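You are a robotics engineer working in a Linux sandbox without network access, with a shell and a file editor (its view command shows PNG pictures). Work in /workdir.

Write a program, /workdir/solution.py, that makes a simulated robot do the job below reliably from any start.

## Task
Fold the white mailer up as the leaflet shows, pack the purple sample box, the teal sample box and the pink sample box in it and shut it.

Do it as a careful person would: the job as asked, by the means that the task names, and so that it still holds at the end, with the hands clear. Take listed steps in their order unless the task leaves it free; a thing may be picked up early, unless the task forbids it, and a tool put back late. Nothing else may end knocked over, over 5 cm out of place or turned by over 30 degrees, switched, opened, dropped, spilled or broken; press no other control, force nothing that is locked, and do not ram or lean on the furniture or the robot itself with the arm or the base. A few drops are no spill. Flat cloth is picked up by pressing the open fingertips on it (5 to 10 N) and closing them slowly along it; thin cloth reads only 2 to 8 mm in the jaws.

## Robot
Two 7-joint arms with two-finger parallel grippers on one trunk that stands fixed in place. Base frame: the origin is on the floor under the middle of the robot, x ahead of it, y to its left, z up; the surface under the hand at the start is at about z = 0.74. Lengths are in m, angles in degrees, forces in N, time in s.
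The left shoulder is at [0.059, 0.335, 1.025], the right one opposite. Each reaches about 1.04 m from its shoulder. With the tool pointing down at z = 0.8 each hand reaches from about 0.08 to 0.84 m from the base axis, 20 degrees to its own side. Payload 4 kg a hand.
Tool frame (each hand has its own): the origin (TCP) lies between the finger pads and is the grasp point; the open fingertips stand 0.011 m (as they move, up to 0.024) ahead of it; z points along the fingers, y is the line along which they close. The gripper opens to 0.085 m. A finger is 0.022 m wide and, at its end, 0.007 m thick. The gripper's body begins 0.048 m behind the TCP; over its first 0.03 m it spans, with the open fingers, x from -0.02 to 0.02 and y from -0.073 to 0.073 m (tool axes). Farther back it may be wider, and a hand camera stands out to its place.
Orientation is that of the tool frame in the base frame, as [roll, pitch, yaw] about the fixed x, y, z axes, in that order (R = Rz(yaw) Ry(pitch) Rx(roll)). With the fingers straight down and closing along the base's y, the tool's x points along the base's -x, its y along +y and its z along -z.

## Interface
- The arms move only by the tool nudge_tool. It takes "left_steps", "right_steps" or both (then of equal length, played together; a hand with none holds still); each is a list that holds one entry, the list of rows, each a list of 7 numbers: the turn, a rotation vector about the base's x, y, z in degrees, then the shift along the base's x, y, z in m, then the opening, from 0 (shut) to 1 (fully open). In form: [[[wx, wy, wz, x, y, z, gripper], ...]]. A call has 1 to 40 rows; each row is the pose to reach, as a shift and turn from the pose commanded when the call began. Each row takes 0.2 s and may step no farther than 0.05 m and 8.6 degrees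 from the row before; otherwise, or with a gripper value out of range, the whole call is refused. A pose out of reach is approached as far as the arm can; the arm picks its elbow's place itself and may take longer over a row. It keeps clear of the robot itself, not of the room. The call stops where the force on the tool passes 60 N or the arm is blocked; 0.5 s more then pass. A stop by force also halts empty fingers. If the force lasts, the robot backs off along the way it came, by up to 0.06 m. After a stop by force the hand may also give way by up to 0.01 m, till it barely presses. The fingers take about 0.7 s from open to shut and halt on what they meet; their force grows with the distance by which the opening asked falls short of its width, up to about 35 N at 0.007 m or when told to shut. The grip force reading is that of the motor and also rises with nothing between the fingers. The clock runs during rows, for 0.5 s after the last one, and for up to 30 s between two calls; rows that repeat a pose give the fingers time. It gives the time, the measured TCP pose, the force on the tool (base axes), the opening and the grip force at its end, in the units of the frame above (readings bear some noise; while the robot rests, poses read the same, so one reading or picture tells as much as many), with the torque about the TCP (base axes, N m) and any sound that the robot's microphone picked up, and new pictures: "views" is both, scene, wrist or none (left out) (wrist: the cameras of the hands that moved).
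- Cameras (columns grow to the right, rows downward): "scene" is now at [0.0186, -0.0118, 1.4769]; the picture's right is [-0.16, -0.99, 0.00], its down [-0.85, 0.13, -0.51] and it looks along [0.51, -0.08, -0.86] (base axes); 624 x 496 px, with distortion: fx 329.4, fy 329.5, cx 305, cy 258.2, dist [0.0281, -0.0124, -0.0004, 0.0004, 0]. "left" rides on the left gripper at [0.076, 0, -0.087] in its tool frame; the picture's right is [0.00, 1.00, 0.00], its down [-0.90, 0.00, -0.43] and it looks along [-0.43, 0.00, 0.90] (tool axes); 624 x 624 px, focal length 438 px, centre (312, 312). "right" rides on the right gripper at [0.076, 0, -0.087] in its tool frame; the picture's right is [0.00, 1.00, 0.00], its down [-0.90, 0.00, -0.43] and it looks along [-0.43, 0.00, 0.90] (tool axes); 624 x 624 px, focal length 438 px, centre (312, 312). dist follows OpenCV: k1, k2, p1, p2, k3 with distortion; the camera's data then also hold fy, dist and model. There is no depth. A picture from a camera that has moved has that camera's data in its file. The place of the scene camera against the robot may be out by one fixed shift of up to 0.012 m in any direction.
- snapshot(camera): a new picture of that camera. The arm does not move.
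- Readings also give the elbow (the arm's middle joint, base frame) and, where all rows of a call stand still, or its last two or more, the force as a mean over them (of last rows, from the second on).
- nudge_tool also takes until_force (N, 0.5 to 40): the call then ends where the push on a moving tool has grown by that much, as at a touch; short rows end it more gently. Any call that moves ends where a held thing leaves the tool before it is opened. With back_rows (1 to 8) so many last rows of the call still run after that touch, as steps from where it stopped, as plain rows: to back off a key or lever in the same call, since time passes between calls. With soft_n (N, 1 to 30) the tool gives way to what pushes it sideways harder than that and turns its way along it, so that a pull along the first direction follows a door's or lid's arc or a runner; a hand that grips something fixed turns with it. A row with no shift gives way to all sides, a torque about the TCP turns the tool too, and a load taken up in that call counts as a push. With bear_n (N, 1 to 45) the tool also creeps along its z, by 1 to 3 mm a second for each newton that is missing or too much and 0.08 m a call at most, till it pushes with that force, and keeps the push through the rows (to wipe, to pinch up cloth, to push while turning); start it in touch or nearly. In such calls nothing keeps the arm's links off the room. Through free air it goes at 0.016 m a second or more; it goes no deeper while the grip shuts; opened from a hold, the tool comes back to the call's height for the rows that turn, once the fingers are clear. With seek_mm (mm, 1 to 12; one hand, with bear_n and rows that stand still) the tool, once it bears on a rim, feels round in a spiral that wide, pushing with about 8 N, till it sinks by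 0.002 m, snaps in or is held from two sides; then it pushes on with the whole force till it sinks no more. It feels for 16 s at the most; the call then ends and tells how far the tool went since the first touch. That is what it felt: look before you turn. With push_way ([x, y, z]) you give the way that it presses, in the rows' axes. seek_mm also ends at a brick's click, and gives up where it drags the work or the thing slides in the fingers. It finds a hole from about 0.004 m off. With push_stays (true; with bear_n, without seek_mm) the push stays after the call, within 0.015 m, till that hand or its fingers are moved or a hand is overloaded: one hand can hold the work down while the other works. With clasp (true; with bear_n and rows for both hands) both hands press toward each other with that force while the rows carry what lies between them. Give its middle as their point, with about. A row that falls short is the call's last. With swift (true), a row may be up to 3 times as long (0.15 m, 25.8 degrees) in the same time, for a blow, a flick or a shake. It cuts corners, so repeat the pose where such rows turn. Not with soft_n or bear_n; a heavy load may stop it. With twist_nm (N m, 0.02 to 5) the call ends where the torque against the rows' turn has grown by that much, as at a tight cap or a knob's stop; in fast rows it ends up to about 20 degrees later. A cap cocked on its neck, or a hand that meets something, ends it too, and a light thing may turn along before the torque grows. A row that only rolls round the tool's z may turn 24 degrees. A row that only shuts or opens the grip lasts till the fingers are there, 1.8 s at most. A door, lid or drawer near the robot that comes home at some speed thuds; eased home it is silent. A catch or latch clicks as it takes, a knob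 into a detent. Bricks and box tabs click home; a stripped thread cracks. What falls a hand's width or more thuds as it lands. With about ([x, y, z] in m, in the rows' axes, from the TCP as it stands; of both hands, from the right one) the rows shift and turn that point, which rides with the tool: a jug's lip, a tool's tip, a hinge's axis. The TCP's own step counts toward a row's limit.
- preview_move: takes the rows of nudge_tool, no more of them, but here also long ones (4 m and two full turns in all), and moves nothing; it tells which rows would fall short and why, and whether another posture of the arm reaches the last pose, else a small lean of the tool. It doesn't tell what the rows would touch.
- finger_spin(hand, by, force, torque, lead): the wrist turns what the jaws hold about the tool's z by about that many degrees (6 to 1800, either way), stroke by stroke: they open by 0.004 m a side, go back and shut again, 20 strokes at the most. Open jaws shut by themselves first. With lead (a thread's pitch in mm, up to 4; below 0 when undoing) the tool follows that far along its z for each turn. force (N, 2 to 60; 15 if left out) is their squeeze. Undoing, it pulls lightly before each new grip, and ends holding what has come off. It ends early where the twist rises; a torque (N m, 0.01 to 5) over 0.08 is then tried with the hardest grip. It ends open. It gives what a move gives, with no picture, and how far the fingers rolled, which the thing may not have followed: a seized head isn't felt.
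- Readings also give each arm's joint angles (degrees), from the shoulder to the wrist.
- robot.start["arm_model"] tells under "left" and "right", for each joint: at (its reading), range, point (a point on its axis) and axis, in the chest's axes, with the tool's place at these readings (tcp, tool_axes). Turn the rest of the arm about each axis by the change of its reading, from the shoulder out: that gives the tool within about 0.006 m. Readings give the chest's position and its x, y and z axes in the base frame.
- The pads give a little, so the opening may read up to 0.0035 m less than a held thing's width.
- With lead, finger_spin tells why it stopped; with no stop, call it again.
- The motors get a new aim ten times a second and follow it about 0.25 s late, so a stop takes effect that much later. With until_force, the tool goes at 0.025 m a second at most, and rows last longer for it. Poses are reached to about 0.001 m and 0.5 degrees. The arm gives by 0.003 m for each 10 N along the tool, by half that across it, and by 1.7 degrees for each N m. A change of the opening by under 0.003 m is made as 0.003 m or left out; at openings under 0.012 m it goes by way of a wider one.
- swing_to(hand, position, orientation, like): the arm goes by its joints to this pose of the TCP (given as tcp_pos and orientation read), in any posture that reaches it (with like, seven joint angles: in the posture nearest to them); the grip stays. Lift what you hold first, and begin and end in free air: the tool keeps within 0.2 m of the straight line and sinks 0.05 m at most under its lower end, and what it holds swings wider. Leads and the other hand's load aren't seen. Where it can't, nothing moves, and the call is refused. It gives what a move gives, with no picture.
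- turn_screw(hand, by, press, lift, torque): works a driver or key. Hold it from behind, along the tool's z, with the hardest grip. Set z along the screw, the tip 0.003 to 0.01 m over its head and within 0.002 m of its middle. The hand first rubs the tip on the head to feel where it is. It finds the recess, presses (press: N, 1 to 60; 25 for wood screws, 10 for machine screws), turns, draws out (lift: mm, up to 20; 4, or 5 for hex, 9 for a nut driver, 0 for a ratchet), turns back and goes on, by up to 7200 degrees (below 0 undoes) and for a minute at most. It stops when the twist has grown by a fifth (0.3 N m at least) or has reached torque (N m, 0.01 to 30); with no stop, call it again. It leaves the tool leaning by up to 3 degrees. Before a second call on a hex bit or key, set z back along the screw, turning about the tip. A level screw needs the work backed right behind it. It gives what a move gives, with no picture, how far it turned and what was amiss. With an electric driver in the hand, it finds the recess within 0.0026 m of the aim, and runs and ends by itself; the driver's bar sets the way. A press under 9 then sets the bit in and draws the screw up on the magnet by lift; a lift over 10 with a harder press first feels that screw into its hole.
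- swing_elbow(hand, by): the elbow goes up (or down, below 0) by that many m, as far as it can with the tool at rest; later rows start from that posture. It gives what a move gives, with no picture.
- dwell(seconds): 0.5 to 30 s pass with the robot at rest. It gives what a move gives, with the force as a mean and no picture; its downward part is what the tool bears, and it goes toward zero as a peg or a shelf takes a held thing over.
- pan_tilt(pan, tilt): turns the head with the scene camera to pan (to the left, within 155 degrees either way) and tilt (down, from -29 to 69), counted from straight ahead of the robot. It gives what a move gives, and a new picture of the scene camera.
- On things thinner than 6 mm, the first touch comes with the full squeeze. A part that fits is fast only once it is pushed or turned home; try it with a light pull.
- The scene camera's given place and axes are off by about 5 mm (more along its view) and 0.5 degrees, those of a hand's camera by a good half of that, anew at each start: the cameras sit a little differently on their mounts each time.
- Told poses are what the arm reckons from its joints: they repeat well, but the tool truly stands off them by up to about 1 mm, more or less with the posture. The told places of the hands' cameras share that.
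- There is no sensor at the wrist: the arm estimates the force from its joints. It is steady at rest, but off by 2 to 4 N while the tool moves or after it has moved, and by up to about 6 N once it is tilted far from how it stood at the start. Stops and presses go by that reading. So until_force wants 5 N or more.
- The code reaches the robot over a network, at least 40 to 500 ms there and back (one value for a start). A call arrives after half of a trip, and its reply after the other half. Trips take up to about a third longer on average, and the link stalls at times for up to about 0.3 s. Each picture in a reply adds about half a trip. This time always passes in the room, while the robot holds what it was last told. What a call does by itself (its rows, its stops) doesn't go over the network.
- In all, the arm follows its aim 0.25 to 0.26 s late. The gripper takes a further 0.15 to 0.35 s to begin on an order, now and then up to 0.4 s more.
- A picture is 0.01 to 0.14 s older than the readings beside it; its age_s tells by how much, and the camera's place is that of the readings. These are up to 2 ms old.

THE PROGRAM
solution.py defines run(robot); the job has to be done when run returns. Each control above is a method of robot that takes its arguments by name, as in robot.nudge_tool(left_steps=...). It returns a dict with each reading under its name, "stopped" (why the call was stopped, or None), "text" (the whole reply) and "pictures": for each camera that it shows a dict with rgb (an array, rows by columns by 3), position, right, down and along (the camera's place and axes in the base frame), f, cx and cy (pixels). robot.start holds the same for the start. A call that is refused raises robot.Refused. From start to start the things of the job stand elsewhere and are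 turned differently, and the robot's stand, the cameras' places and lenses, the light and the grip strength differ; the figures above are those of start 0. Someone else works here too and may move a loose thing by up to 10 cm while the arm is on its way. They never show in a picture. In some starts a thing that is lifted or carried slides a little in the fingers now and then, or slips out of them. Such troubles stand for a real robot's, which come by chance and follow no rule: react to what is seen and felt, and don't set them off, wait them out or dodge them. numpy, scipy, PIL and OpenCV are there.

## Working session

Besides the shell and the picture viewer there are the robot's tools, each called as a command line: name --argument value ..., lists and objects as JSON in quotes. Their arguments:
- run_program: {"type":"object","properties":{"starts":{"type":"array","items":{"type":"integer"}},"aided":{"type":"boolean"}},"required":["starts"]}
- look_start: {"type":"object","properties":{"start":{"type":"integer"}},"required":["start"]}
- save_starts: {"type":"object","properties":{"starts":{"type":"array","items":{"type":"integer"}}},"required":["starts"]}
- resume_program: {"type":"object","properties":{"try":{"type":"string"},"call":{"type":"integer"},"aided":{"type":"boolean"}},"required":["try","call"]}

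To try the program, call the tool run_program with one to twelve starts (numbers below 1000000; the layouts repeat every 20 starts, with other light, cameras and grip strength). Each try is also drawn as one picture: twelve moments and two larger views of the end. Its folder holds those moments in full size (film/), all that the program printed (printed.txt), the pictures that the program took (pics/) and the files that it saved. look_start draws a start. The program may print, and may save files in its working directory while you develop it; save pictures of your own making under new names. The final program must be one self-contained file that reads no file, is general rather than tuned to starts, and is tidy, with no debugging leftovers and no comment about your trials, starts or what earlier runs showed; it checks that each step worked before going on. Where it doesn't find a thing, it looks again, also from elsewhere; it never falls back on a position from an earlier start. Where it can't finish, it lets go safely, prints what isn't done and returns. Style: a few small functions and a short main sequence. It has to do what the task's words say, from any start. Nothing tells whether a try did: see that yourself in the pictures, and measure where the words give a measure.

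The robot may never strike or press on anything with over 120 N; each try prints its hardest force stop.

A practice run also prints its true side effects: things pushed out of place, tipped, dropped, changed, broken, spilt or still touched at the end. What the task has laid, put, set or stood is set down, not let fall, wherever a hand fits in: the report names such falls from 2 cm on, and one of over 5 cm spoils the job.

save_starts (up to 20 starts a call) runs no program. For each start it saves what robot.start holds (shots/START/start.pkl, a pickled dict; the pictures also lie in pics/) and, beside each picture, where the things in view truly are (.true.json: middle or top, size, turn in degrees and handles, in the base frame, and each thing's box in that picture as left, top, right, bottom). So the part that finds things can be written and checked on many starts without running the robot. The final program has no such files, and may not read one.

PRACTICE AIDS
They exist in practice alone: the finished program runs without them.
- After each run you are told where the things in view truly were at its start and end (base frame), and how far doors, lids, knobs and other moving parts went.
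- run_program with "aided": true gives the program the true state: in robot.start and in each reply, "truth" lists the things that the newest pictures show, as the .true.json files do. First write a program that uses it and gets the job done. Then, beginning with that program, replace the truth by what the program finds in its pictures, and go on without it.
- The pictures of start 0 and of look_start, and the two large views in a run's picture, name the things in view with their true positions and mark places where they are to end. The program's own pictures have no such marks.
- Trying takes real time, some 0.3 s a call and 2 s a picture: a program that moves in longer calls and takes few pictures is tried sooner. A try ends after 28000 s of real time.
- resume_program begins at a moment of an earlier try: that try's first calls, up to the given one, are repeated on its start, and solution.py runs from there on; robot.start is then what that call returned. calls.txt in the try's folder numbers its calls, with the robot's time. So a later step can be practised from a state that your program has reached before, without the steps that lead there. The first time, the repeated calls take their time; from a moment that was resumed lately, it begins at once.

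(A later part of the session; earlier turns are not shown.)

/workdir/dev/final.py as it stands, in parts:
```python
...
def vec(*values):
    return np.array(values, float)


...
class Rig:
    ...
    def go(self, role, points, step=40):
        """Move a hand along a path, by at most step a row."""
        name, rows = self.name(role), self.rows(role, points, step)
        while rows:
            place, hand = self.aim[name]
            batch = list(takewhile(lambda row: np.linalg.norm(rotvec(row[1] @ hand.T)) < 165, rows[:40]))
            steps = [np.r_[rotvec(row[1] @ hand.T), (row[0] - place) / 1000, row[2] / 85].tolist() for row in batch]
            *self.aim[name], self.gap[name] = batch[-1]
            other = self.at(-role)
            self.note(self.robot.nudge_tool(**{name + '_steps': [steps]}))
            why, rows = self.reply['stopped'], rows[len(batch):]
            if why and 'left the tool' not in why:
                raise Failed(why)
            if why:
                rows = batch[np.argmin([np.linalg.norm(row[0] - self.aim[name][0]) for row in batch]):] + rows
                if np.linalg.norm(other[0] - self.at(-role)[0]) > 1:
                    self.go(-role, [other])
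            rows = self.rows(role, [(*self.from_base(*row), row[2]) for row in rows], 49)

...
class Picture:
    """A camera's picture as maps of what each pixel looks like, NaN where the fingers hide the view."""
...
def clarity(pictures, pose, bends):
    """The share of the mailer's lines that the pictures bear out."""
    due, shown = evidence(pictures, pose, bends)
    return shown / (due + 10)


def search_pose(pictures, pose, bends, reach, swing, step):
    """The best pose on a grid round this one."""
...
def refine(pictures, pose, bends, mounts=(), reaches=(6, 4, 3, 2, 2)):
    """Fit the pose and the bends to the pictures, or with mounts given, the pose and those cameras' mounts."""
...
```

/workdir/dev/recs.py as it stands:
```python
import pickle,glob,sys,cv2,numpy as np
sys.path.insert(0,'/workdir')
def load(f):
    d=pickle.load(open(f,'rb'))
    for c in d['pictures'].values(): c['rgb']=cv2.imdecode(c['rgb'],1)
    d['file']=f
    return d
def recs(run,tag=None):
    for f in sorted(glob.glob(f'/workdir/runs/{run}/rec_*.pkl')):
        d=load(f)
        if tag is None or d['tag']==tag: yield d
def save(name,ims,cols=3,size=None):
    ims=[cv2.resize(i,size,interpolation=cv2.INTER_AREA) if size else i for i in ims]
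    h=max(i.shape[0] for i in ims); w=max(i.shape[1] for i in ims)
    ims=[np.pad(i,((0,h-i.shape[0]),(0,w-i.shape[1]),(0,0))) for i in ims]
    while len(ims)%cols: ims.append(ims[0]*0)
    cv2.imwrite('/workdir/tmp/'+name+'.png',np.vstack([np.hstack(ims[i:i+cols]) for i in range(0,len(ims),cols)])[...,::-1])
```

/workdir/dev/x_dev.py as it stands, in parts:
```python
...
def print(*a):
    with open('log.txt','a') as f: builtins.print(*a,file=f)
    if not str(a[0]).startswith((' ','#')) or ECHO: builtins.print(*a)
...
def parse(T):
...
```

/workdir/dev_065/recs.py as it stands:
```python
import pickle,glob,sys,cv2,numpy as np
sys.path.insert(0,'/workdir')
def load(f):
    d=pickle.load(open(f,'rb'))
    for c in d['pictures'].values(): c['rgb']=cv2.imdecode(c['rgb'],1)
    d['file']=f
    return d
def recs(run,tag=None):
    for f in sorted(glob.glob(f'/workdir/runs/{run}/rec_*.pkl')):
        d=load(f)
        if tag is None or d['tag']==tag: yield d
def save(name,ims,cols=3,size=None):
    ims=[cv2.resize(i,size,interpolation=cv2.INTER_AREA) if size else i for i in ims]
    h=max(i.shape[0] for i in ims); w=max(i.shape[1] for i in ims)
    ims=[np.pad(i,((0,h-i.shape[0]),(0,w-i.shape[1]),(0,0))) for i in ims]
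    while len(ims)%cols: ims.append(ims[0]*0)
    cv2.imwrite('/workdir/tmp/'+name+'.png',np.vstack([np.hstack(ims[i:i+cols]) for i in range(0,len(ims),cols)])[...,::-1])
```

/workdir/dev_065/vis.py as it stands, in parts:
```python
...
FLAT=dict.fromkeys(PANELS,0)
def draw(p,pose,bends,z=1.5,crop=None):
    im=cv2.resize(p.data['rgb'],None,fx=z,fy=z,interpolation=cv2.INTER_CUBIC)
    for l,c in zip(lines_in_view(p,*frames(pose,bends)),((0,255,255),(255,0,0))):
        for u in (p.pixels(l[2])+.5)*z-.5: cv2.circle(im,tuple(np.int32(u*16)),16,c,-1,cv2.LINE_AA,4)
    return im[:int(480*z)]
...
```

run_program --starts '[23,24,26,27,28,29]' --aided true

```text
start 23: the program ran to its end; ended at 1508 s after 584 calls; force stops 0; side effects: none; picture: runs/068_start23/film.png
truly, at the start (base frame, m): white mailer middle [0.409, -0.047, 0.741], turned -96.0 degrees; purple sample box middle [0.382, 0.246, 0.748], turned 51.0 degrees; white mailer inside top [0.413, -0.047, 0.743], turned -96.0 degrees; teal sample box middle [0.587, 0.142, 0.748], turned -155.0 degrees; pink sample box middle [0.519, -0.257, 0.748], turned -175.0 degrees; white mailer right back ear middle [0.484, -0.165, 0.741], turned to 0.0 degrees (shut 90.0, open 0.0); white mailer right lid wing middle [0.573, -0.164, 0.741], turned to 0.0 degrees (shut 90.0, open 0.0); white mailer right outer wall middle [0.397, -0.166, 0.741], turned to -0.0 degrees (shut 90.0, open 0.0); white mailer right wall top middle [0.393, -0.201, 0.741], turned to 0.0 degrees (shut 90.0, open 0.0); white mailer back wall middle [0.496, -0.055, 0.741], turned to -0.0 degrees (shut 90.0, open 0.0); white mailer right inner wall middle [0.39, -0.235, 0.741], turned to 0.0 degrees (shut 90.0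, open 0.0); white mailer lid middle [0.582, -0.064, 0.741], turned to -0.0 degrees (shut 90.0, open 0.0); white mailer left inner wall middle [0.428, 0.142, 0.741], turned to 0.0 degrees (shut 90.0, open 0.0); white mailer left wall top middle [0.424, 0.107, 0.741], turned to 0.0 degrees (shut 90.0, open 0.0); white mailer tuck flap middle [0.665, -0.072, 0.741], turned to -0.0 degrees (shut 90.0, open 0.0); white mailer left outer wall middle [0.421, 0.073, 0.741], turned to -0.0 degrees (shut 90.0, open 0.0)
truly, at the end (base frame, m): white mailer left wall top middle [0.426, 0.039, 0.804], turned to 92.7 degrees (shut 90.0, open 0.0); white mailer right wall top middle [0.408, -0.13, 0.804], turned to 92.2 degrees (shut 90.0, open 0.0); white mailer left lid wing middle [0.426, 0.028, 0.779], turned to 98.3 degrees (shut 90.0, open 0.0); white mailer right lid wing middle [0.41, -0.119, 0.779], turned to 96.2 degrees (shut 90.0, open 0.0); white mailer left outer wall middle [0.426, 0.043, 0.773], turned to 89.6 degrees (shut 90.0, open 0.0); white mailer right outer wall middle [0.407, -0.133, 0.773], turned to 89.6 degrees (shut 90.0, open 0.0); white mailer left inner wall middle [0.425, 0.036, 0.773], turned to 86.6 degrees (shut 90.0, open 0.0); white mailer right inner wall middle [0.408, -0.126, 0.773], turned to 87.2 degrees (shut 90.0, open 0.0); white mailer lid middle [0.417, -0.045, 0.802], turned to 91.5 degrees (shut 90.0, open 0.0); white mailer front wall middle [0.36, -0.039, 0.773], turned to 89.5 degrees (shut 90.0, open 0.0); white mailer tuck flap middle [0.363, -0.04, 0.772], turned to 88.1 degrees (shut 90.0, open 0.0); white mailer back wall middle [0.472, -0.051, 0.773], turned to 90.9 degrees (shut 90.0, open 0.0)
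truly, parts that move: white mailer right back ear turns from 90 (shut) to 0 (open) degrees: 0 at the start, -1.3 to 140.5 on the way, 89.5 at the end; white mailer right lid wing turns from 90 (shut) to 0 (open) degrees: 0 at the start, -1.4 to 167.6 on the way, 96.2 at the end; white mailer right outer wall turns from 90 (shut) to 0 (open) degrees: -0 at the start, -0.1 to 91 on the way, 89.6 at the end; white mailer right wall top turns from 90 (shut) to 0 (open) degrees: 0 at the start, -0.4 to 94.2 on the way, 92.2 at the end; white mailer back wall turns from 90 (shut) to 0 (open) degrees: -0 at the start, -0 to 92.4 on the way, 90.9 at the end; white mailer right inner wall turns from 90 (shut) to 0 (open) degrees: 0 at the start, 0 to 104.5 on the way, 87.2 at the end; white mailer lid turns from 90 (shut) to 0 (open) degrees: -0 at the start, -6 to 91.5 on the way, 91.5 at the end; white mailer left inner wall turns from 90 (shut) to 0 (open) degrees: 0 at the start, 0 to 109.9 on the way, 86.6 at the end
The mailer is folded, packed and shut.

start 24: the program ran to its end; ended at 1914 s after 746 calls; force stops 0; side effects: none; picture: runs/068_start24/film.png
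truly, at the start (base frame, m): white mailer middle [0.35, -0.037, 0.741], turned -66.0 degrees; purple sample box middle [0.459, 0.244, 0.748], turned 129.0 degrees; white mailer inside top [0.354, -0.036, 0.743], turned -66.0 degrees; teal sample box middle [0.58, 0.247, 0.748], turned 158.0 degrees; pink sample box middle [0.597, -0.22, 0.748], turned 104.0 degrees; white mailer left lid wing middle [0.469, 0.125, 0.741], turned to 0.0 degrees (shut 90.0, open 0.0); white mailer left back ear middle [0.384, 0.098, 0.741], turned to 0.0 degrees (shut 90.0, open 0.0); white mailer right inner wall middle [0.427, -0.21, 0.741], turned to 0.0 degrees (shut 90.0, open 0.0); white mailer right wall top middle [0.413, -0.179, 0.741], turned to 0.0 degrees (shut 90.0, open 0.0); white mailer tuck flap middle [0.585, 0.067, 0.741], turned to -0.0 degrees (shut 90.0, open 0.0); white mailer right outer wall middle [0.399, -0.147, 0.741], turned to -0.0 degrees (shut 90.0, open 0.0); white mailer right back ear middle [0.474, -0.103, 0.741], turned to 0.0 degrees (shut 90.0, open 0.0); pinch roller middle [0.58, 0.43, 0.751], turned -90.0 degrees; white mailer lid middle [0.509, 0.033, 0.741], turned to -0.0 degrees (shut 90.0, open 0.0); roller bush middle [0.5, 0.47, 0.745], turned -90.0 degrees; post cap middle [0.655, 0.415, 0.748], turned 90.0 degrees
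truly, at the end (base frame, m): white mailer right wall top middle [0.398, -0.11, 0.804], turned to 92.5 degrees (shut 90.0, open 0.0); white mailer left wall top middle [0.324, 0.044, 0.804], turned to 92.4 degrees (shut 90.0, open 0.0); white mailer right lid wing middle [0.394, -0.099, 0.779], turned to 98.3 degrees (shut 90.0, open 0.0); white mailer left lid wing middle [0.329, 0.035, 0.779], turned to 96.1 degrees (shut 90.0, open 0.0); white mailer right outer wall middle [0.399, -0.113, 0.773], turned to 89.6 degrees (shut 90.0, open 0.0); white mailer left outer wall middle [0.322, 0.047, 0.773], turned to 89.6 degrees (shut 90.0, open 0.0); white mailer right inner wall middle [0.396, -0.106, 0.773], turned to 86.9 degrees (shut 90.0, open 0.0); white mailer left inner wall middle [0.325, 0.04, 0.773], turned to 87.0 degrees (shut 90.0, open 0.0); white mailer lid middle [0.361, -0.033, 0.802], turned to 91.5 degrees (shut 90.0, open 0.0); white mailer front wall middle [0.31, -0.058, 0.773], turned to 89.6 degrees (shut 90.0, open 0.0); white mailer tuck flap middle [0.312, -0.057, 0.772], turned to 88.1 degrees (shut 90.0, open 0.0); white mailer back wall middle [0.411, -0.009, 0.773], turned to 90.8 degrees (shut 90.0, open 0.0)
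truly, parts that move: white mailer left lid wing turns from 90 (shut) to 0 (open) degrees: 0 at the start, 0 to 167.6 on the way, 96.1 at the end; white mailer left back ear turns from 90 (shut) to 0 (open) degrees: 0 at the start, -1.3 to 139.7 on the way, 89.5 at the end; white mailer right inner wall turns from 90 (shut) to 0 (open) degrees: 0 at the start, 0 to 110.9 on the way, 86.9 at the end; white mailer right wall top turns from 90 (shut) to 0 (open) degrees: 0 at the start, -0.4 to 95.2 on the way, 92.5 at the end; white mailer tuck flap turns from 90 (shut) to 0 (open) degrees: -0 at the start, -1.6 to 106.3 on the way, 88.1 at the end; white mailer right outer wall turns from 90 (shut) to 0 (open) degrees: -0 at the start, -0.1 to 91.2 on the way, 89.6 at the end; white mailer right back ear turns from 90 (shut) to 0 (open) degrees: 0 at the start, -2.1 to 139.6 on the way, 89.5 at the end; white mailer lid turns from 90 (shut) to 0 (open) degrees: -0 at the start, -5.7 to 91.5 on the way, 91.5 at the end
The mailer is folded, packed and shut.

start 26: the program ran to its end; ended at 1270 s after 464 calls; force stops 0; side effects: none; picture: runs/068_start26/film.png
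truly, at the start (base frame, m): white mailer middle [0.336, -0.092, 0.741], turned -73.0 degrees; purple sample box middle [0.507, 0.203, 0.748], turned 55.0 degrees; white mailer inside top [0.34, -0.09, 0.743], turned -73.0 degrees; teal sample box middle [0.652, 0.09, 0.748], turned 107.0 degrees; pink sample box middle [0.547, -0.231, 0.748], turned 115.0 degrees; white mailer right back ear middle [0.451, -0.172, 0.741], turned to 0.0 degrees (shut 90.0, open 0.0); white mailer right lid wing middle [0.533, -0.137, 0.741], turned to 0.0 degrees (shut 90.0, open 0.0); white mailer right wall top middle [0.381, -0.24, 0.741], turned to 0.0 degrees (shut 90.0, open 0.0); white mailer right inner wall middle [0.391, -0.273, 0.741], turned to 0.0 degrees (shut 90.0, open 0.0); white mailer right outer wall middle [0.371, -0.207, 0.741], turned to -0.0 degrees (shut 90.0, open 0.0); white mailer back wall middle [0.421, -0.066, 0.741], turned to -0.0 degrees (shut 90.0, open 0.0); white mailer lid middle [0.503, -0.041, 0.741], turned to -0.0 degrees (shut 90.0, open 0.0); white mailer left lid wing middle [0.475, 0.055, 0.741], turned to 0.0 degrees (shut 90.0, open 0.0); white mailer right front ear middle [0.285, -0.222, 0.741], turned to -0.0 degrees (shut 90.0, open 0.0); white mailer tuck flap middle [0.582, -0.017, 0.741], turned to -0.0 degrees (shut 90.0, open 0.0); white mailer left back ear middle [0.387, 0.039, 0.741], turned to 0.0 degrees (shut 90.0, open 0.0)
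truly, at the end (base frame, m): white mailer middle [0.483, -0.301, 0.741], turned -34.0 degrees; purple sample box middle [0.456, -0.266, 0.751], turned 56.0 degrees; white mailer inside top [0.485, -0.298, 0.743], turned -34.0 degrees; teal sample box middle [0.375, -0.116, 0.748], turned 105.0 degrees; pink sample box middle [0.548, -0.231, 0.748], turned 114.0 degrees; white mailer tuck flap middle [0.505, -0.269, 0.941], turned to 1.1 degrees (shut 90.0, open 0.0); white mailer left lid wing middle [0.426, -0.208, 0.859], turned to 11.2 degrees (shut 90.0, open 0.0); white mailer lid middle [0.511, -0.261, 0.859], turned to 6.2 degrees (shut 90.0, open 0.0); white mailer left wall top middle [0.413, -0.253, 0.804], turned to 92.7 degrees (shut 90.0, open 0.0); white mailer left front ear middle [0.395, -0.279, 0.772], turned to 89.5 degrees (shut 90.0, open 0.0); white mailer front wall middle [0.451, -0.348, 0.773], turned to 89.5 degrees (shut 90.0, open 0.0); white mailer left inner wall middle [0.416, -0.255, 0.773], turned to 86.7 degrees (shut 90.0, open 0.0); white mailer left outer wall middle [0.41, -0.251, 0.773], turned to 89.6 degrees (shut 90.0, open 0.0); white mailer right wall top middle [0.553, -0.349, 0.804], turned to 92.6 degrees (shut 90.0, open 0.0); white mailer back wall middle [0.515, -0.255, 0.773], turned to 90.8 degrees (shut 90.0, open 0.0); white mailer right front ear middle [0.535, -0.375, 0.772], turned to 89.5 degrees (shut 90.0, open 0.0)
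truly, parts that move: white mailer right back ear turns from 90 (shut) to 0 (open) degrees: 0 at the start, -2 to 142.2 on the way, 89.5 at the end; white mailer right lid wing turns from 90 (shut) to 0 (open) degrees: 0 at the start, 0 to 0.2 on the way, 0.1 at the end; white mailer right wall top turns from 90 (shut) to 0 (open) degrees: 0 at the start, -0.5 to 94.3 on the way, 92.6 at the end; white mailer right inner wall turns from 90 (shut) to 0 (open) degrees: 0 at the start, 0 to 110 on the way, 86.3 at the end; white mailer right outer wall turns from 90 (shut) to 0 (open) degrees: -0 at the start, -0.1 to 90.5 on the way, 89.6 at the end; white mailer back wall turns from 90 (shut) to 0 (open) degrees: -0 at the start, -0 to 92.4 on the way, 90.8 at the end; white mailer lid turns from 90 (shut) to 0 (open) degrees: -0 at the start, -0 to 20.5 on the way, 6.2 at the end; white mailer left lid wing turns from 90 (shut) to 0 (open) degrees: 0 at the start, 0 to 29.1 on the way, 11.2 at the end
Not done, the mailer is not shut (packed: purple): the mailer is not in sight

start 27: the program ran to its end; ended at 1442 s after 581 calls; force stops 0; side effects: none; picture: runs/068_start27/film.png
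truly, at the start (base frame, m): white mailer middle [0.333, 0.096, 0.741], turned -98.0 degrees; purple sample box middle [0.531, 0.258, 0.748], turned -173.0 degrees; white mailer inside top [0.337, 0.095, 0.743], turned -98.0 degrees; teal sample box middle [0.523, 0.412, 0.748], turned -178.0 degrees; pink sample box middle [0.437, -0.135, 0.748], turned 8.0 degrees; white mailer right lid wing middle [0.491, -0.029, 0.741], turned to 0.0 degrees (shut 90.0, open 0.0); white mailer right back ear middle [0.402, -0.026, 0.741], turned to 0.0 degrees (shut 90.0, open 0.0); white mailer lid middle [0.505, 0.07, 0.741], turned to -0.0 degrees (shut 90.0, open 0.0); white mailer back wall middle [0.42, 0.083, 0.741], turned to -0.0 degrees (shut 90.0, open 0.0); white mailer right outer wall middle [0.315, -0.023, 0.741], turned to -0.0 degrees (shut 90.0, open 0.0); white mailer right wall top middle [0.31, -0.058, 0.741], turned to 0.0 degrees (shut 90.0, open 0.0); white mailer tuck flap middle [0.587, 0.058, 0.741], turned to -0.0 degrees (shut 90.0, open 0.0); white mailer right inner wall middle [0.305, -0.092, 0.741], turned to 0.0 degrees (shut 90.0, open 0.0); white mailer left inner wall middle [0.361, 0.283, 0.741], turned to 0.0 degrees (shut 90.0, open 0.0); white mailer left back ear middle [0.435, 0.192, 0.741], turned to 0.0 degrees (shut 90.0, open 0.0); white mailer left wall top middle [0.355, 0.249, 0.741], turned to 0.0 degrees (shut 90.0, open 0.0)
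truly, at the end (base frame, m): white mailer right wall top middle [0.365, 0.01, 0.804], turned to 91.9 degrees (shut 90.0, open 0.0); white mailer left wall top middle [0.359, 0.181, 0.804], turned to 92.7 degrees (shut 90.0, open 0.0); white mailer right lid wing middle [0.366, 0.022, 0.779], turned to 97.5 degrees (shut 90.0, open 0.0); white mailer left lid wing middle [0.36, 0.169, 0.779], turned to 98.2 degrees (shut 90.0, open 0.0); white mailer right outer wall middle [0.365, 0.007, 0.773], turned to 89.6 degrees (shut 90.0, open 0.0); white mailer left outer wall middle [0.358, 0.184, 0.773], turned to 89.6 degrees (shut 90.0, open 0.0); white mailer right inner wall middle [0.365, 0.014, 0.773], turned to 87.4 degrees (shut 90.0, open 0.0); white mailer left inner wall middle [0.359, 0.177, 0.773], turned to 86.7 degrees (shut 90.0, open 0.0); white mailer lid middle [0.362, 0.096, 0.802], turned to 91.5 degrees (shut 90.0, open 0.0); white mailer front wall middle [0.305, 0.093, 0.773], turned to 89.5 degrees (shut 90.0, open 0.0); white mailer tuck flap middle [0.308, 0.094, 0.772], turned to 88.1 degrees (shut 90.0, open 0.0); white mailer back wall middle [0.418, 0.098, 0.773], turned to 90.9 degrees (shut 90.0, open 0.0)
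truly, parts that move: white mailer right lid wing turns from 90 (shut) to 0 (open) degrees: 0 at the start, -1.4 to 168.5 on the way, 97.5 at the end; white mailer right back ear turns from 90 (shut) to 0 (open) degrees: 0 at the start, -1.3 to 140.6 on the way, 89.5 at the end; white mailer lid turns from 90 (shut) to 0 (open) degrees: -0 at the start, -5.6 to 91.5 on the way, 91.5 at the end; white mailer back wall turns from 90 (shut) to 0 (open) degrees: -0 at the start, -0 to 92.4 on the way, 90.9 at the end; white mailer right outer wall turns from 90 (shut) to 0 (open) degrees: -0 at the start, -0.1 to 90.5 on the way, 89.6 at the end; white mailer right wall top turns from 90 (shut) to 0 (open) degrees: 0 at the start, -0.4 to 94.1 on the way, 91.9 at the end; white mailer tuck flap turns from 90 (shut) to 0 (open) degrees: -0 at the start, -1.6 to 105.4 on the way, 88.1 at the end; white mailer right inner wall turns from 90 (shut) to 0 (open) degrees: 0 at the start, 0 to 109.6 on the way, 87.4 at the end
The mailer is folded, packed and shut.

start 28: the program ran to its end; ended at 1358 s after 474 calls; force stops 0; side effects: none; picture: runs/068_start28/film.png
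truly, at the start (base frame, m): white mailer middle [0.331, -0.073, 0.741], turned -77.0 degrees; purple sample box middle [0.411, 0.185, 0.748], turned 121.0 degrees; white mailer inside top [0.335, -0.072, 0.743], turned -77.0 degrees; teal sample box middle [0.583, 0.136, 0.748], turned -116.0 degrees; pink sample box middle [0.627, -0.176, 0.748], turned -85.0 degrees; white mailer left lid wing middle [0.478, 0.064, 0.741], turned to 0.0 degrees (shut 90.0, open 0.0); white mailer right lid wing middle [0.524, -0.131, 0.741], turned to 0.0 degrees (shut 90.0, open 0.0); white mailer right back ear middle [0.44, -0.161, 0.741], turned to 0.0 degrees (shut 90.0, open 0.0); white mailer left back ear middle [0.39, 0.053, 0.741], turned to 0.0 degrees (shut 90.0, open 0.0); white mailer right wall top middle [0.366, -0.224, 0.741], turned to 0.0 degrees (shut 90.0, open 0.0); white mailer right outer wall middle [0.358, -0.19, 0.741], turned to -0.0 degrees (shut 90.0, open 0.0); white mailer tuck flap middle [0.581, -0.015, 0.741], turned to -0.0 degrees (shut 90.0, open 0.0); white mailer right inner wall middle [0.374, -0.258, 0.741], turned to 0.0 degrees (shut 90.0, open 0.0); white mailer lid middle [0.501, -0.034, 0.741], turned to -0.0 degrees (shut 90.0, open 0.0); white mailer back wall middle [0.417, -0.053, 0.741], turned to -0.0 degrees (shut 90.0, open 0.0); white mailer left inner wall middle [0.288, 0.111, 0.741], turned to 0.0 degrees (shut 90.0, open 0.0)
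truly, at the end (base frame, m): white mailer middle [0.403, -0.041, 0.741], turned -61.0 degrees; purple sample box middle [0.411, 0.185, 0.748], turned 121.0 degrees; white mailer inside top [0.407, -0.039, 0.743], turned -61.0 degrees; teal sample box middle [0.583, 0.136, 0.748], turned -116.0 degrees; pink sample box middle [0.627, -0.176, 0.748], turned -85.0 degrees; white mailer right lid wing middle [0.526, -0.086, 0.856], turned to -1.4 degrees (shut 90.0, open 0.0); white mailer left lid wing middle [0.427, 0.088, 0.856], turned to 0.0 degrees (shut 90.0, open 0.0); white mailer right wall top middle [0.466, -0.152, 0.794], turned to 33.7 degrees (shut 90.0, open 0.0); white mailer right inner wall middle [0.452, -0.128, 0.81], turned to 71.0 degrees (shut 90.0, open 0.0); white mailer left inner wall middle [0.31, 0.124, 0.743], turned to 0.2 degrees (shut 90.0, open 0.0); white mailer right outer wall middle [0.456, -0.135, 0.766], turned to 51.0 degrees (shut 90.0, open 0.0); white mailer left wall top middle [0.327, 0.094, 0.742], turned to 0.3 degrees (shut 90.0, open 0.0); white mailer right front ear middle [0.415, -0.132, 0.774], turned to 89.7 degrees (shut 90.0, open 0.0); white mailer right back ear middle [0.481, -0.098, 0.777], turned to 81.5 degrees (shut 90.0, open 0.0); white mailer left front ear middle [0.331, 0.017, 0.774], turned to 87.4 degrees (shut 90.0, open 0.0); white mailer left back ear middle [0.394, 0.056, 0.777], turned to 81.3 degrees (shut 90.0, open 0.0)
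truly, parts that move: white mailer left lid wing turns from 90 (shut) to 0 (open) degrees: 0 at the start, 0 to 0.1 on the way, 0 at the end; white mailer right lid wing turns from 90 (shut) to 0 (open) degrees: 0 at the start, -1.5 to 0.3 on the way, -1.4 at the end; white mailer right back ear turns from 90 (shut) to 0 (open) degrees: 0 at the start, -2.1 to 139.8 on the way, 81.5 at the end; white mailer left back ear turns from 90 (shut) to 0 (open) degrees: 0 at the start, -1.3 to 139.4 on the way, 81.3 at the end; white mailer right wall top turns from 90 (shut) to 0 (open) degrees: 0 at the start, -0.5 to 68.3 on the way, 33.7 at the end; white mailer right outer wall turns from 90 (shut) to 0 (open) degrees: -0 at the start, -0.1 to 91.9 on the way, 51 at the end; white mailer tuck flap turns from 90 (shut) to 0 (open) degrees: -0 at the start, -2.2 to 1.4 on the way, 0.8 at the end; white mailer right inner wall turns from 90 (shut) to 0 (open) degrees: 0 at the start, 0 to 123.9 on the way, 71 at the end
Not done, the mailer is not shut (packed: nothing): roll side did not work

start 29: the program ran to its end; ended at 1595 s after 583 calls; force stops 0; side effects: none; picture: runs/068_start29/film.png
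truly, at the start (base frame, m): white mailer middle [0.32, 0.041, 0.741], turned -96.0 degrees; purple sample box middle [0.499, 0.271, 0.748], turned 25.0 degrees; white mailer inside top [0.324, 0.041, 0.743], turned -96.0 degrees; teal sample box middle [0.601, 0.319, 0.748], turned 167.0 degrees; pink sample box middle [0.432, -0.197, 0.748], turned -87.0 degrees; white mailer right lid wing middle [0.483, -0.078, 0.741], turned to 0.0 degrees (shut 90.0, open 0.0); white mailer right back ear middle [0.394, -0.078, 0.741], turned to 0.0 degrees (shut 90.0, open 0.0); white mailer tuck flap middle [0.576, 0.013, 0.741], turned to -0.0 degrees (shut 90.0, open 0.0); white mailer lid middle [0.494, 0.022, 0.741], turned to -0.0 degrees (shut 90.0, open 0.0); white mailer back wall middle [0.408, 0.032, 0.741], turned to -0.0 degrees (shut 90.0, open 0.0); white mailer right wall top middle [0.303, -0.113, 0.741], turned to 0.0 degrees (shut 90.0, open 0.0); white mailer right outer wall middle [0.307, -0.078, 0.741], turned to -0.0 degrees (shut 90.0, open 0.0); white mailer right inner wall middle [0.3, -0.147, 0.741], turned to 0.0 degrees (shut 90.0, open 0.0); pinch roller middle [0.58, 0.58, 0.751], turned -90.0 degrees; teal box middle [0.49, -0.37, 0.758], turned -90.0 degrees; white mailer left lid wing middle [0.505, 0.122, 0.741], turned to 0.0 degrees (shut 90.0, open 0.0)
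truly, at the end (base frame, m): white mailer right wall top middle [0.327, -0.039, 0.804], turned to 91.8 degrees (shut 90.0, open 0.0); white mailer left wall top middle [0.336, 0.131, 0.804], turned to 92.9 degrees (shut 90.0, open 0.0); white mailer right lid wing middle [0.329, -0.027, 0.78], turned to 99.6 degrees (shut 90.0, open 0.0); white mailer left lid wing middle [0.336, 0.12, 0.78], turned to 98.1 degrees (shut 90.0, open 0.0); white mailer right outer wall middle [0.327, -0.042, 0.773], turned to 89.6 degrees (shut 90.0, open 0.0); white mailer left outer wall middle [0.336, 0.135, 0.773], turned to 89.6 degrees (shut 90.0, open 0.0); white mailer right inner wall middle [0.327, -0.035, 0.773], turned to 87.6 degrees (shut 90.0, open 0.0); white mailer left inner wall middle [0.335, 0.127, 0.773], turned to 86.4 degrees (shut 90.0, open 0.0); white mailer lid middle [0.332, 0.046, 0.803], turned to 91.5 degrees (shut 90.0, open 0.0); white mailer front wall middle [0.274, 0.049, 0.773], turned to 89.5 degrees (shut 90.0, open 0.0); white mailer tuck flap middle [0.278, 0.049, 0.773], turned to 88.1 degrees (shut 90.0, open 0.0); white mailer back wall middle [0.387, 0.043, 0.773], turned to 90.6 degrees (shut 90.0, open 0.0)
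truly, parts that move: white mailer right lid wing turns from 90 (shut) to 0 (open) degrees: 0 at the start, -1.4 to 170.6 on the way, 99.6 at the end; white mailer right back ear turns from 90 (shut) to 0 (open) degrees: 0 at the start, -1.3 to 142.5 on the way, 89.5 at the end; white mailer tuck flap turns from 90 (shut) to 0 (open) degrees: -0 at the start, -1.8 to 105 on the way, 88.1 at the end; white mailer lid turns from 90 (shut) to 0 (open) degrees: -0 at the start, -5.8 to 91.5 on the way, 91.5 at the end; white mailer back wall turns from 90 (shut) to 0 (open) degrees: -0 at the start, -0 to 92.4 on the way, 90.6 at the end; white mailer right wall top turns from 90 (shut) to 0 (open) degrees: 0 at the start, -0.4 to 94.1 on the way, 91.8 at the end; white mailer right outer wall turns from 90 (shut) to 0 (open) degrees: -0 at the start, -0.1 to 90.5 on the way, 89.6 at the end; white mailer right inner wall turns from 90 (shut) to 0 (open) degrees: 0 at the start, 0 to 109.4 on the way, 87.6 at the end
The mailer is folded, packed and shut.
```

```bash
cd /workdir; for s in 26 28; do echo "== $s"; dev/lg 068_start$s | sed 's/array//; s/nudge_tool//' | cut -c1-170; done
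```

```text
== 26
## survey 33 97s cpu3 q0.77/0.97 [336.8 -91.7 -73.3] | err [0.5 -0. -0.2] 
## raise_front-1 54 162s cpu3 q0.90 [336.5 -92.5 -73.6] front=53 | err [0.5 -0.3 -0.3] 
## push_front-1 75 214s cpu3 q0.92 [339.5 -91.5 -74.4] front=75 RFE=-6 LFE=-6 | err [0.5 -0.3 -0.2] 
## push_front-1 96 266s cpu3 q0.92 [339.4 -91.5 -74.4] front=86 | err [0.3 -0.3 -0.2] 
 ! 112 right hand out of reach, : row 14 (row 14: joint 6, 7 at its end (1 is at the shoulder); short by 0.016 m and 5.0 degrees)
## lift_back-1 117 340s cpu4 q0.95 [339.9 -92.1 -75.8] back=36 | err [0.2 -0.4 -0.] 
## push_back-1 136 389s cpu4 q0.92 [339.7 -92. -75.8] back=77 | err [0.4 -0. -0.] 
## fold_ears1 170 488s cpu7 q0.92 [342.6 -91.2 -75.1] front=80 back=58 RFE=90 RBE=81 | err [0.4 0. -0.1] 
## fold_ears-1 204 594s cpu7 q0.90 [342.8 -91.5 -75.] front=84 back=62 LFE=89 LBE=86 | err [0.5 -0.3 -0.] 
## right_back-1 224 646s cpu4 q0.90 [342.6 -91.4 -75.1] back=77 | err [0.3 -0.3 -0.1] 
## raise_side1 248 703s cpu4 q0.88 [342.4 -91.4 -75.1] RO=48 RI=30 | err [0.4 -0. -0.1] 
 ! 277 heard: click, click
## roll_side1 287 817s cpu10 q0.85 [343.6 -89.9 -75.2] front=88 back=89 RBE=90 RO=90 RT=93 RI=86 | err [1.1 -0. -0.2] 
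## raise_side-1 311 882s cpu4 q0.83 [342.2 -89.5 -75.1] LO=48 LI=27 | err [1.2 0.4 -0.1] 
 ! 341 heard: click, click
## roll_side-1 350 970s cpu11 q0.77 [341.1 -88.8 -75.4] LBE=90 LO=90 LT=93 LI=86 | err [1.1 -0.1 -0.4] 
 seen 358 (([240. , 235.8, -0.]), 140)
 seen 358 (([240. , 235.8, -0.]), 140)
 seen 365 (([239.6, 235.6, -0.]), 140)
 seen 367 (([239.4, 235.3, -0.]), 140)
 seen 369 (([239.5, 235. , -0.]), 140)
 in hand 371 [0. -0.6 2.8]
 in hand 375 [0. -0.3 2.8]
## pack_purple-1 393 1060s cpu1 q0.76 [340.9 -88.9 -75.4] pu | err [0.9 -0.2 -0.4] pu[-40.2 15.7 11.]t0
 seen 401 (([94.4, 344.6, -0.]), -2)
 seen 401 (([94.4, 344.6, -0.]), -2)
 seen 408 (([93.5, 346.2, -0.]), 88)
 seen 410 (([93.9, 345.9, -0.]), 88)
 seen 412 (([93.9, 346.2, 0.]), 88)
 in hand 414 [0. 1.5 -0.8]
 in hand 418 [0. 1.7 -1.]
## pack_teal-1 460 1235s cpu69 q-0.40/-0.20/-0.20/0.08 [340.9 -88.9 -75.4] pu | err [-142.1 212.3 -41.1] LW-11 lid-6 pu[200.4 66.6 11.]t0
Not done, the mailer is not shut (packed: purple): the mailer is not in sight
== 28
## survey 33 96s cpu3 q0.77/0.83 [328.1 -74.5 -76.7] | err [-2.9 -1.5 0.1] 
## raise_front-1 54 160s cpu3 q0.89 [327.2 -75.1 -76.8] front=52 | err [-2.8 -1.1 0.] 
## push_front-1 76 210s cpu3 q0.91 [333.5 -72.7 -78.6] front=85 RFE=-7 LFE=-7 | err [-3.1 -0.7 0.1] 
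## lift_back-1 97 280s cpu4 q0.95 [334.4 -73.5 -80.] back=38 | err [-3.1 -0.7 0.2] 
## push_back-1 117 330s cpu4 q0.89 [334.5 -73.2 -80.] back=76 | err [-2.9 -0.6 0.1] 
## fold_ears1 151 427s cpu7 q0.91 [361.4 -53.1 -71.7] back=72 RFE=2 RBE=73 | err [-3.3 -0.3 0.2] 
## fold_ears1 180 510s cpu7 q0.89 [363.3 -52.5 -71.2] front=78 back=62 RFE=92 RBE=81 | err [-3. -0.6 -0.] 
## fold_ears-1 214 613s cpu7 q0.88 [372.6 -51. -73.5] front=72 back=73 LFE=101 LBE=72 | err [-3. -0.9 0.3] 
## fold_ears-1 237 676s cpu7 q0.88 [372.9 -50.8 -73.7] front=75 back=61 LFE=88 LBE=81 | err [-3.4 -0.6 0.2] 
## right_back-1 258 724s cpu4 q0.88 [372.9 -50.7 -73.8] back=77 | err [-2.8 -1.1 0.] 
## raise_side1 282 780s cpu4 q0.86 [372.3 -51. -73.9] RO=49 RI=26 | err [-2.9 -0.9 -0.] 
## roll_side1 322 888s cpu11 q0.85 [379.7 -50.9 -70.3] front=81 RFE=89 RBE=86 RT=21 RI=82 | err [-2.7 -0.9 -0.2] RI+12 RT-12 RBE+4
## roll_side1 359 998s cpu11 q0.86 [386. -49. -67.1] RFE=72 RBE=75 RT=26 RI=79 | err [-2.8 -0.7 -0.1] RI+8 RT-7 RFE-18 RBE-6
## roll_side1 396 1109s cpu11 q0.87 [391.1 -46.1 -65.1] RT=28 | err [-2.8 -0.6 0.] RI+6 RT-5 RFE-16 RBE-4
## roll_side1 433 1219s cpu11 q0.87 [396.3 -43.9 -62.6] | err [-3.1 -0.7 0.2] RI+5 RT-4 RFE-19 RBE-5
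## roll_side1 470 1335s cpu12 q0.87 [400.1 -41.5 -60.6] | err [-2.8 -0.5 0.2] RI+4 RFE-18 RBE-4
Not done, the mailer is not shut (packed: nothing): roll side did not work
```

View /workdir/runs/068_start26/film.png

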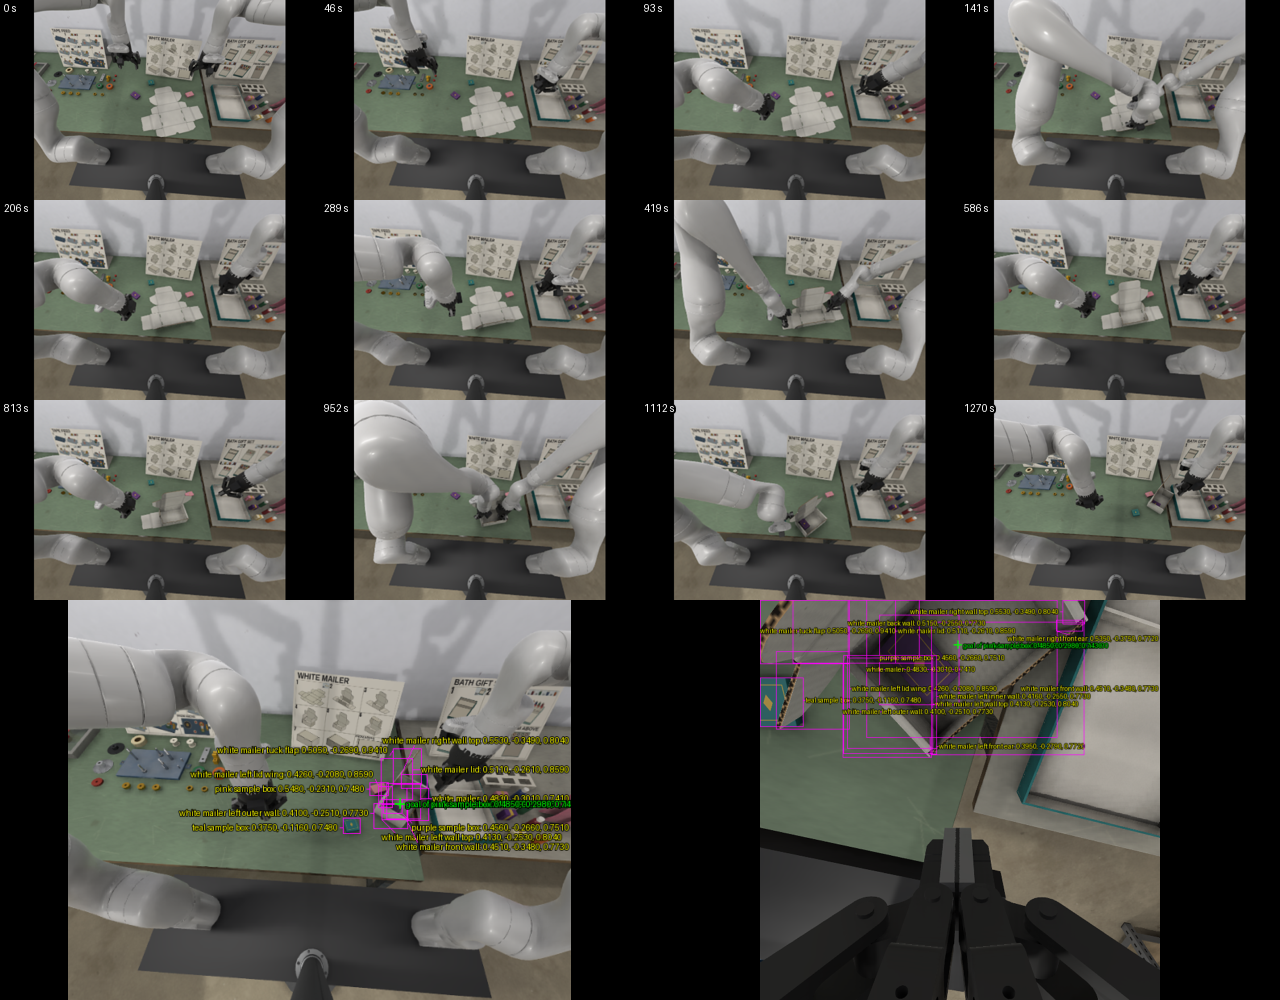

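```bash
cd /workdir; cat >> dev/vis.py <<'EOF'
def pics(run,lo,hi,mounts=None):
    o=[]
    for f in sorted(glob.glob(f'/workdir/runs/{run}/rec_*.pkl')):
        if lo<=int(f[-8:-4])<=hi:
            d=load(f); h=list(d['pictures'])[0]; p=Picture(d['pictures'][h],(mounts or d['mounts'])[h],h!='scene'); p.rec=d; p.cam=h; o.append(p)
    return o
def true_state(P):
    T={}
    for p in P: T.update(p.rec['truth'])
    return parse(T)
EOF
dev/py <<'EOF'
from vis import *
np.set_printoptions(precision=2)
for s in (28,):
    run=f'068_start{s}'; M=pics(run,50,54)[0].rec['mounts']; print(M)
    P=pics(run,6,33,M); tp=true_state(P)[0]; print(tp,[p.cam for p in P])
    pose=vec(328.1,-74.5,-76.7)
    print([round(clarity([p],pose,FLAT),2) for p in P])
    save('a',[draw(p,pose,FLAT,1.2) for p in P],3)
    g0=P[0].rec['pose']; print('coarse',g0-tp)
    for start in (g0,tp):
        M={h:np.zeros(6) for h in M}; P=pics(run,6,33,M); po=search_pose(P,start,FLAT,36,7.2,6); print('search',po-tp)
        for k in range(3):
            po,_=refine(P,po,FLAT,[M['right'],M['left']],(10,8,6,4,3,2,2)); print(po-tp,clarity(P,po,FLAT),M['right'],M['left'])
EOF
```

```text
{'scene': array([0., 0., 0., 0., 0., 0.]), 'right': array([-0.28, -1.08, -1.33,  0.08, -0.06,  0.2 ]), 'left': array([ 2.08,  4.31, -2.77, -0.09,  0.21, -0.06])}
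[331.02 -73.2  -76.8 ] ['right', 'right', 'left', 'left', 'right', 'left']
[np.float64(0.94), np.float64(0.06), np.float64(0.94), np.float64(0.93), np.float64(0.9), np.float64(0.89)]
coarse [-3.02 -0.8  -0.  ]
search [-3.02 -0.8  -0.  ]
[-2.94 -1.33  0.11] 0.8340615914389721 [-0.28 -1.08 -1.33  0.08 -0.06  0.2 ] [ 2.08  4.31 -2.77 -0.09  0.21 -0.06]
[-2.93 -1.32  0.08] 0.8331680188580523 [-0.37 -0.82 -1.44  0.1  -0.06  0.29] [ 1.55  4.45 -2.88 -0.09  0.28 -0.05]
[-2.94 -1.31  0.05] 0.8317767054283614 [-0.46 -0.6  -1.46  0.13 -0.06  0.34] [ 1.17  4.45 -2.86 -0.08  0.32 -0.01]
search [-6.  0.  0.]
[-2.94 -1.32  0.11] 0.8344439011350127 [-0.28 -1.08 -1.31  0.08 -0.06  0.2 ] [ 2.08  4.31 -2.77 -0.09  0.21 -0.06]
[-2.92 -1.32  0.08] 0.8332107548261368 [-0.36 -0.82 -1.44  0.1  -0.06  0.29] [ 1.55  4.45 -2.88 -0.09  0.28 -0.05]
[-2.94 -1.31  0.05] 0.8318986726853774 [-0.45 -0.6  -1.46  0.13 -0.06  0.34] [ 1.17  4.45 -2.86 -0.08  0.32 -0.01]
```

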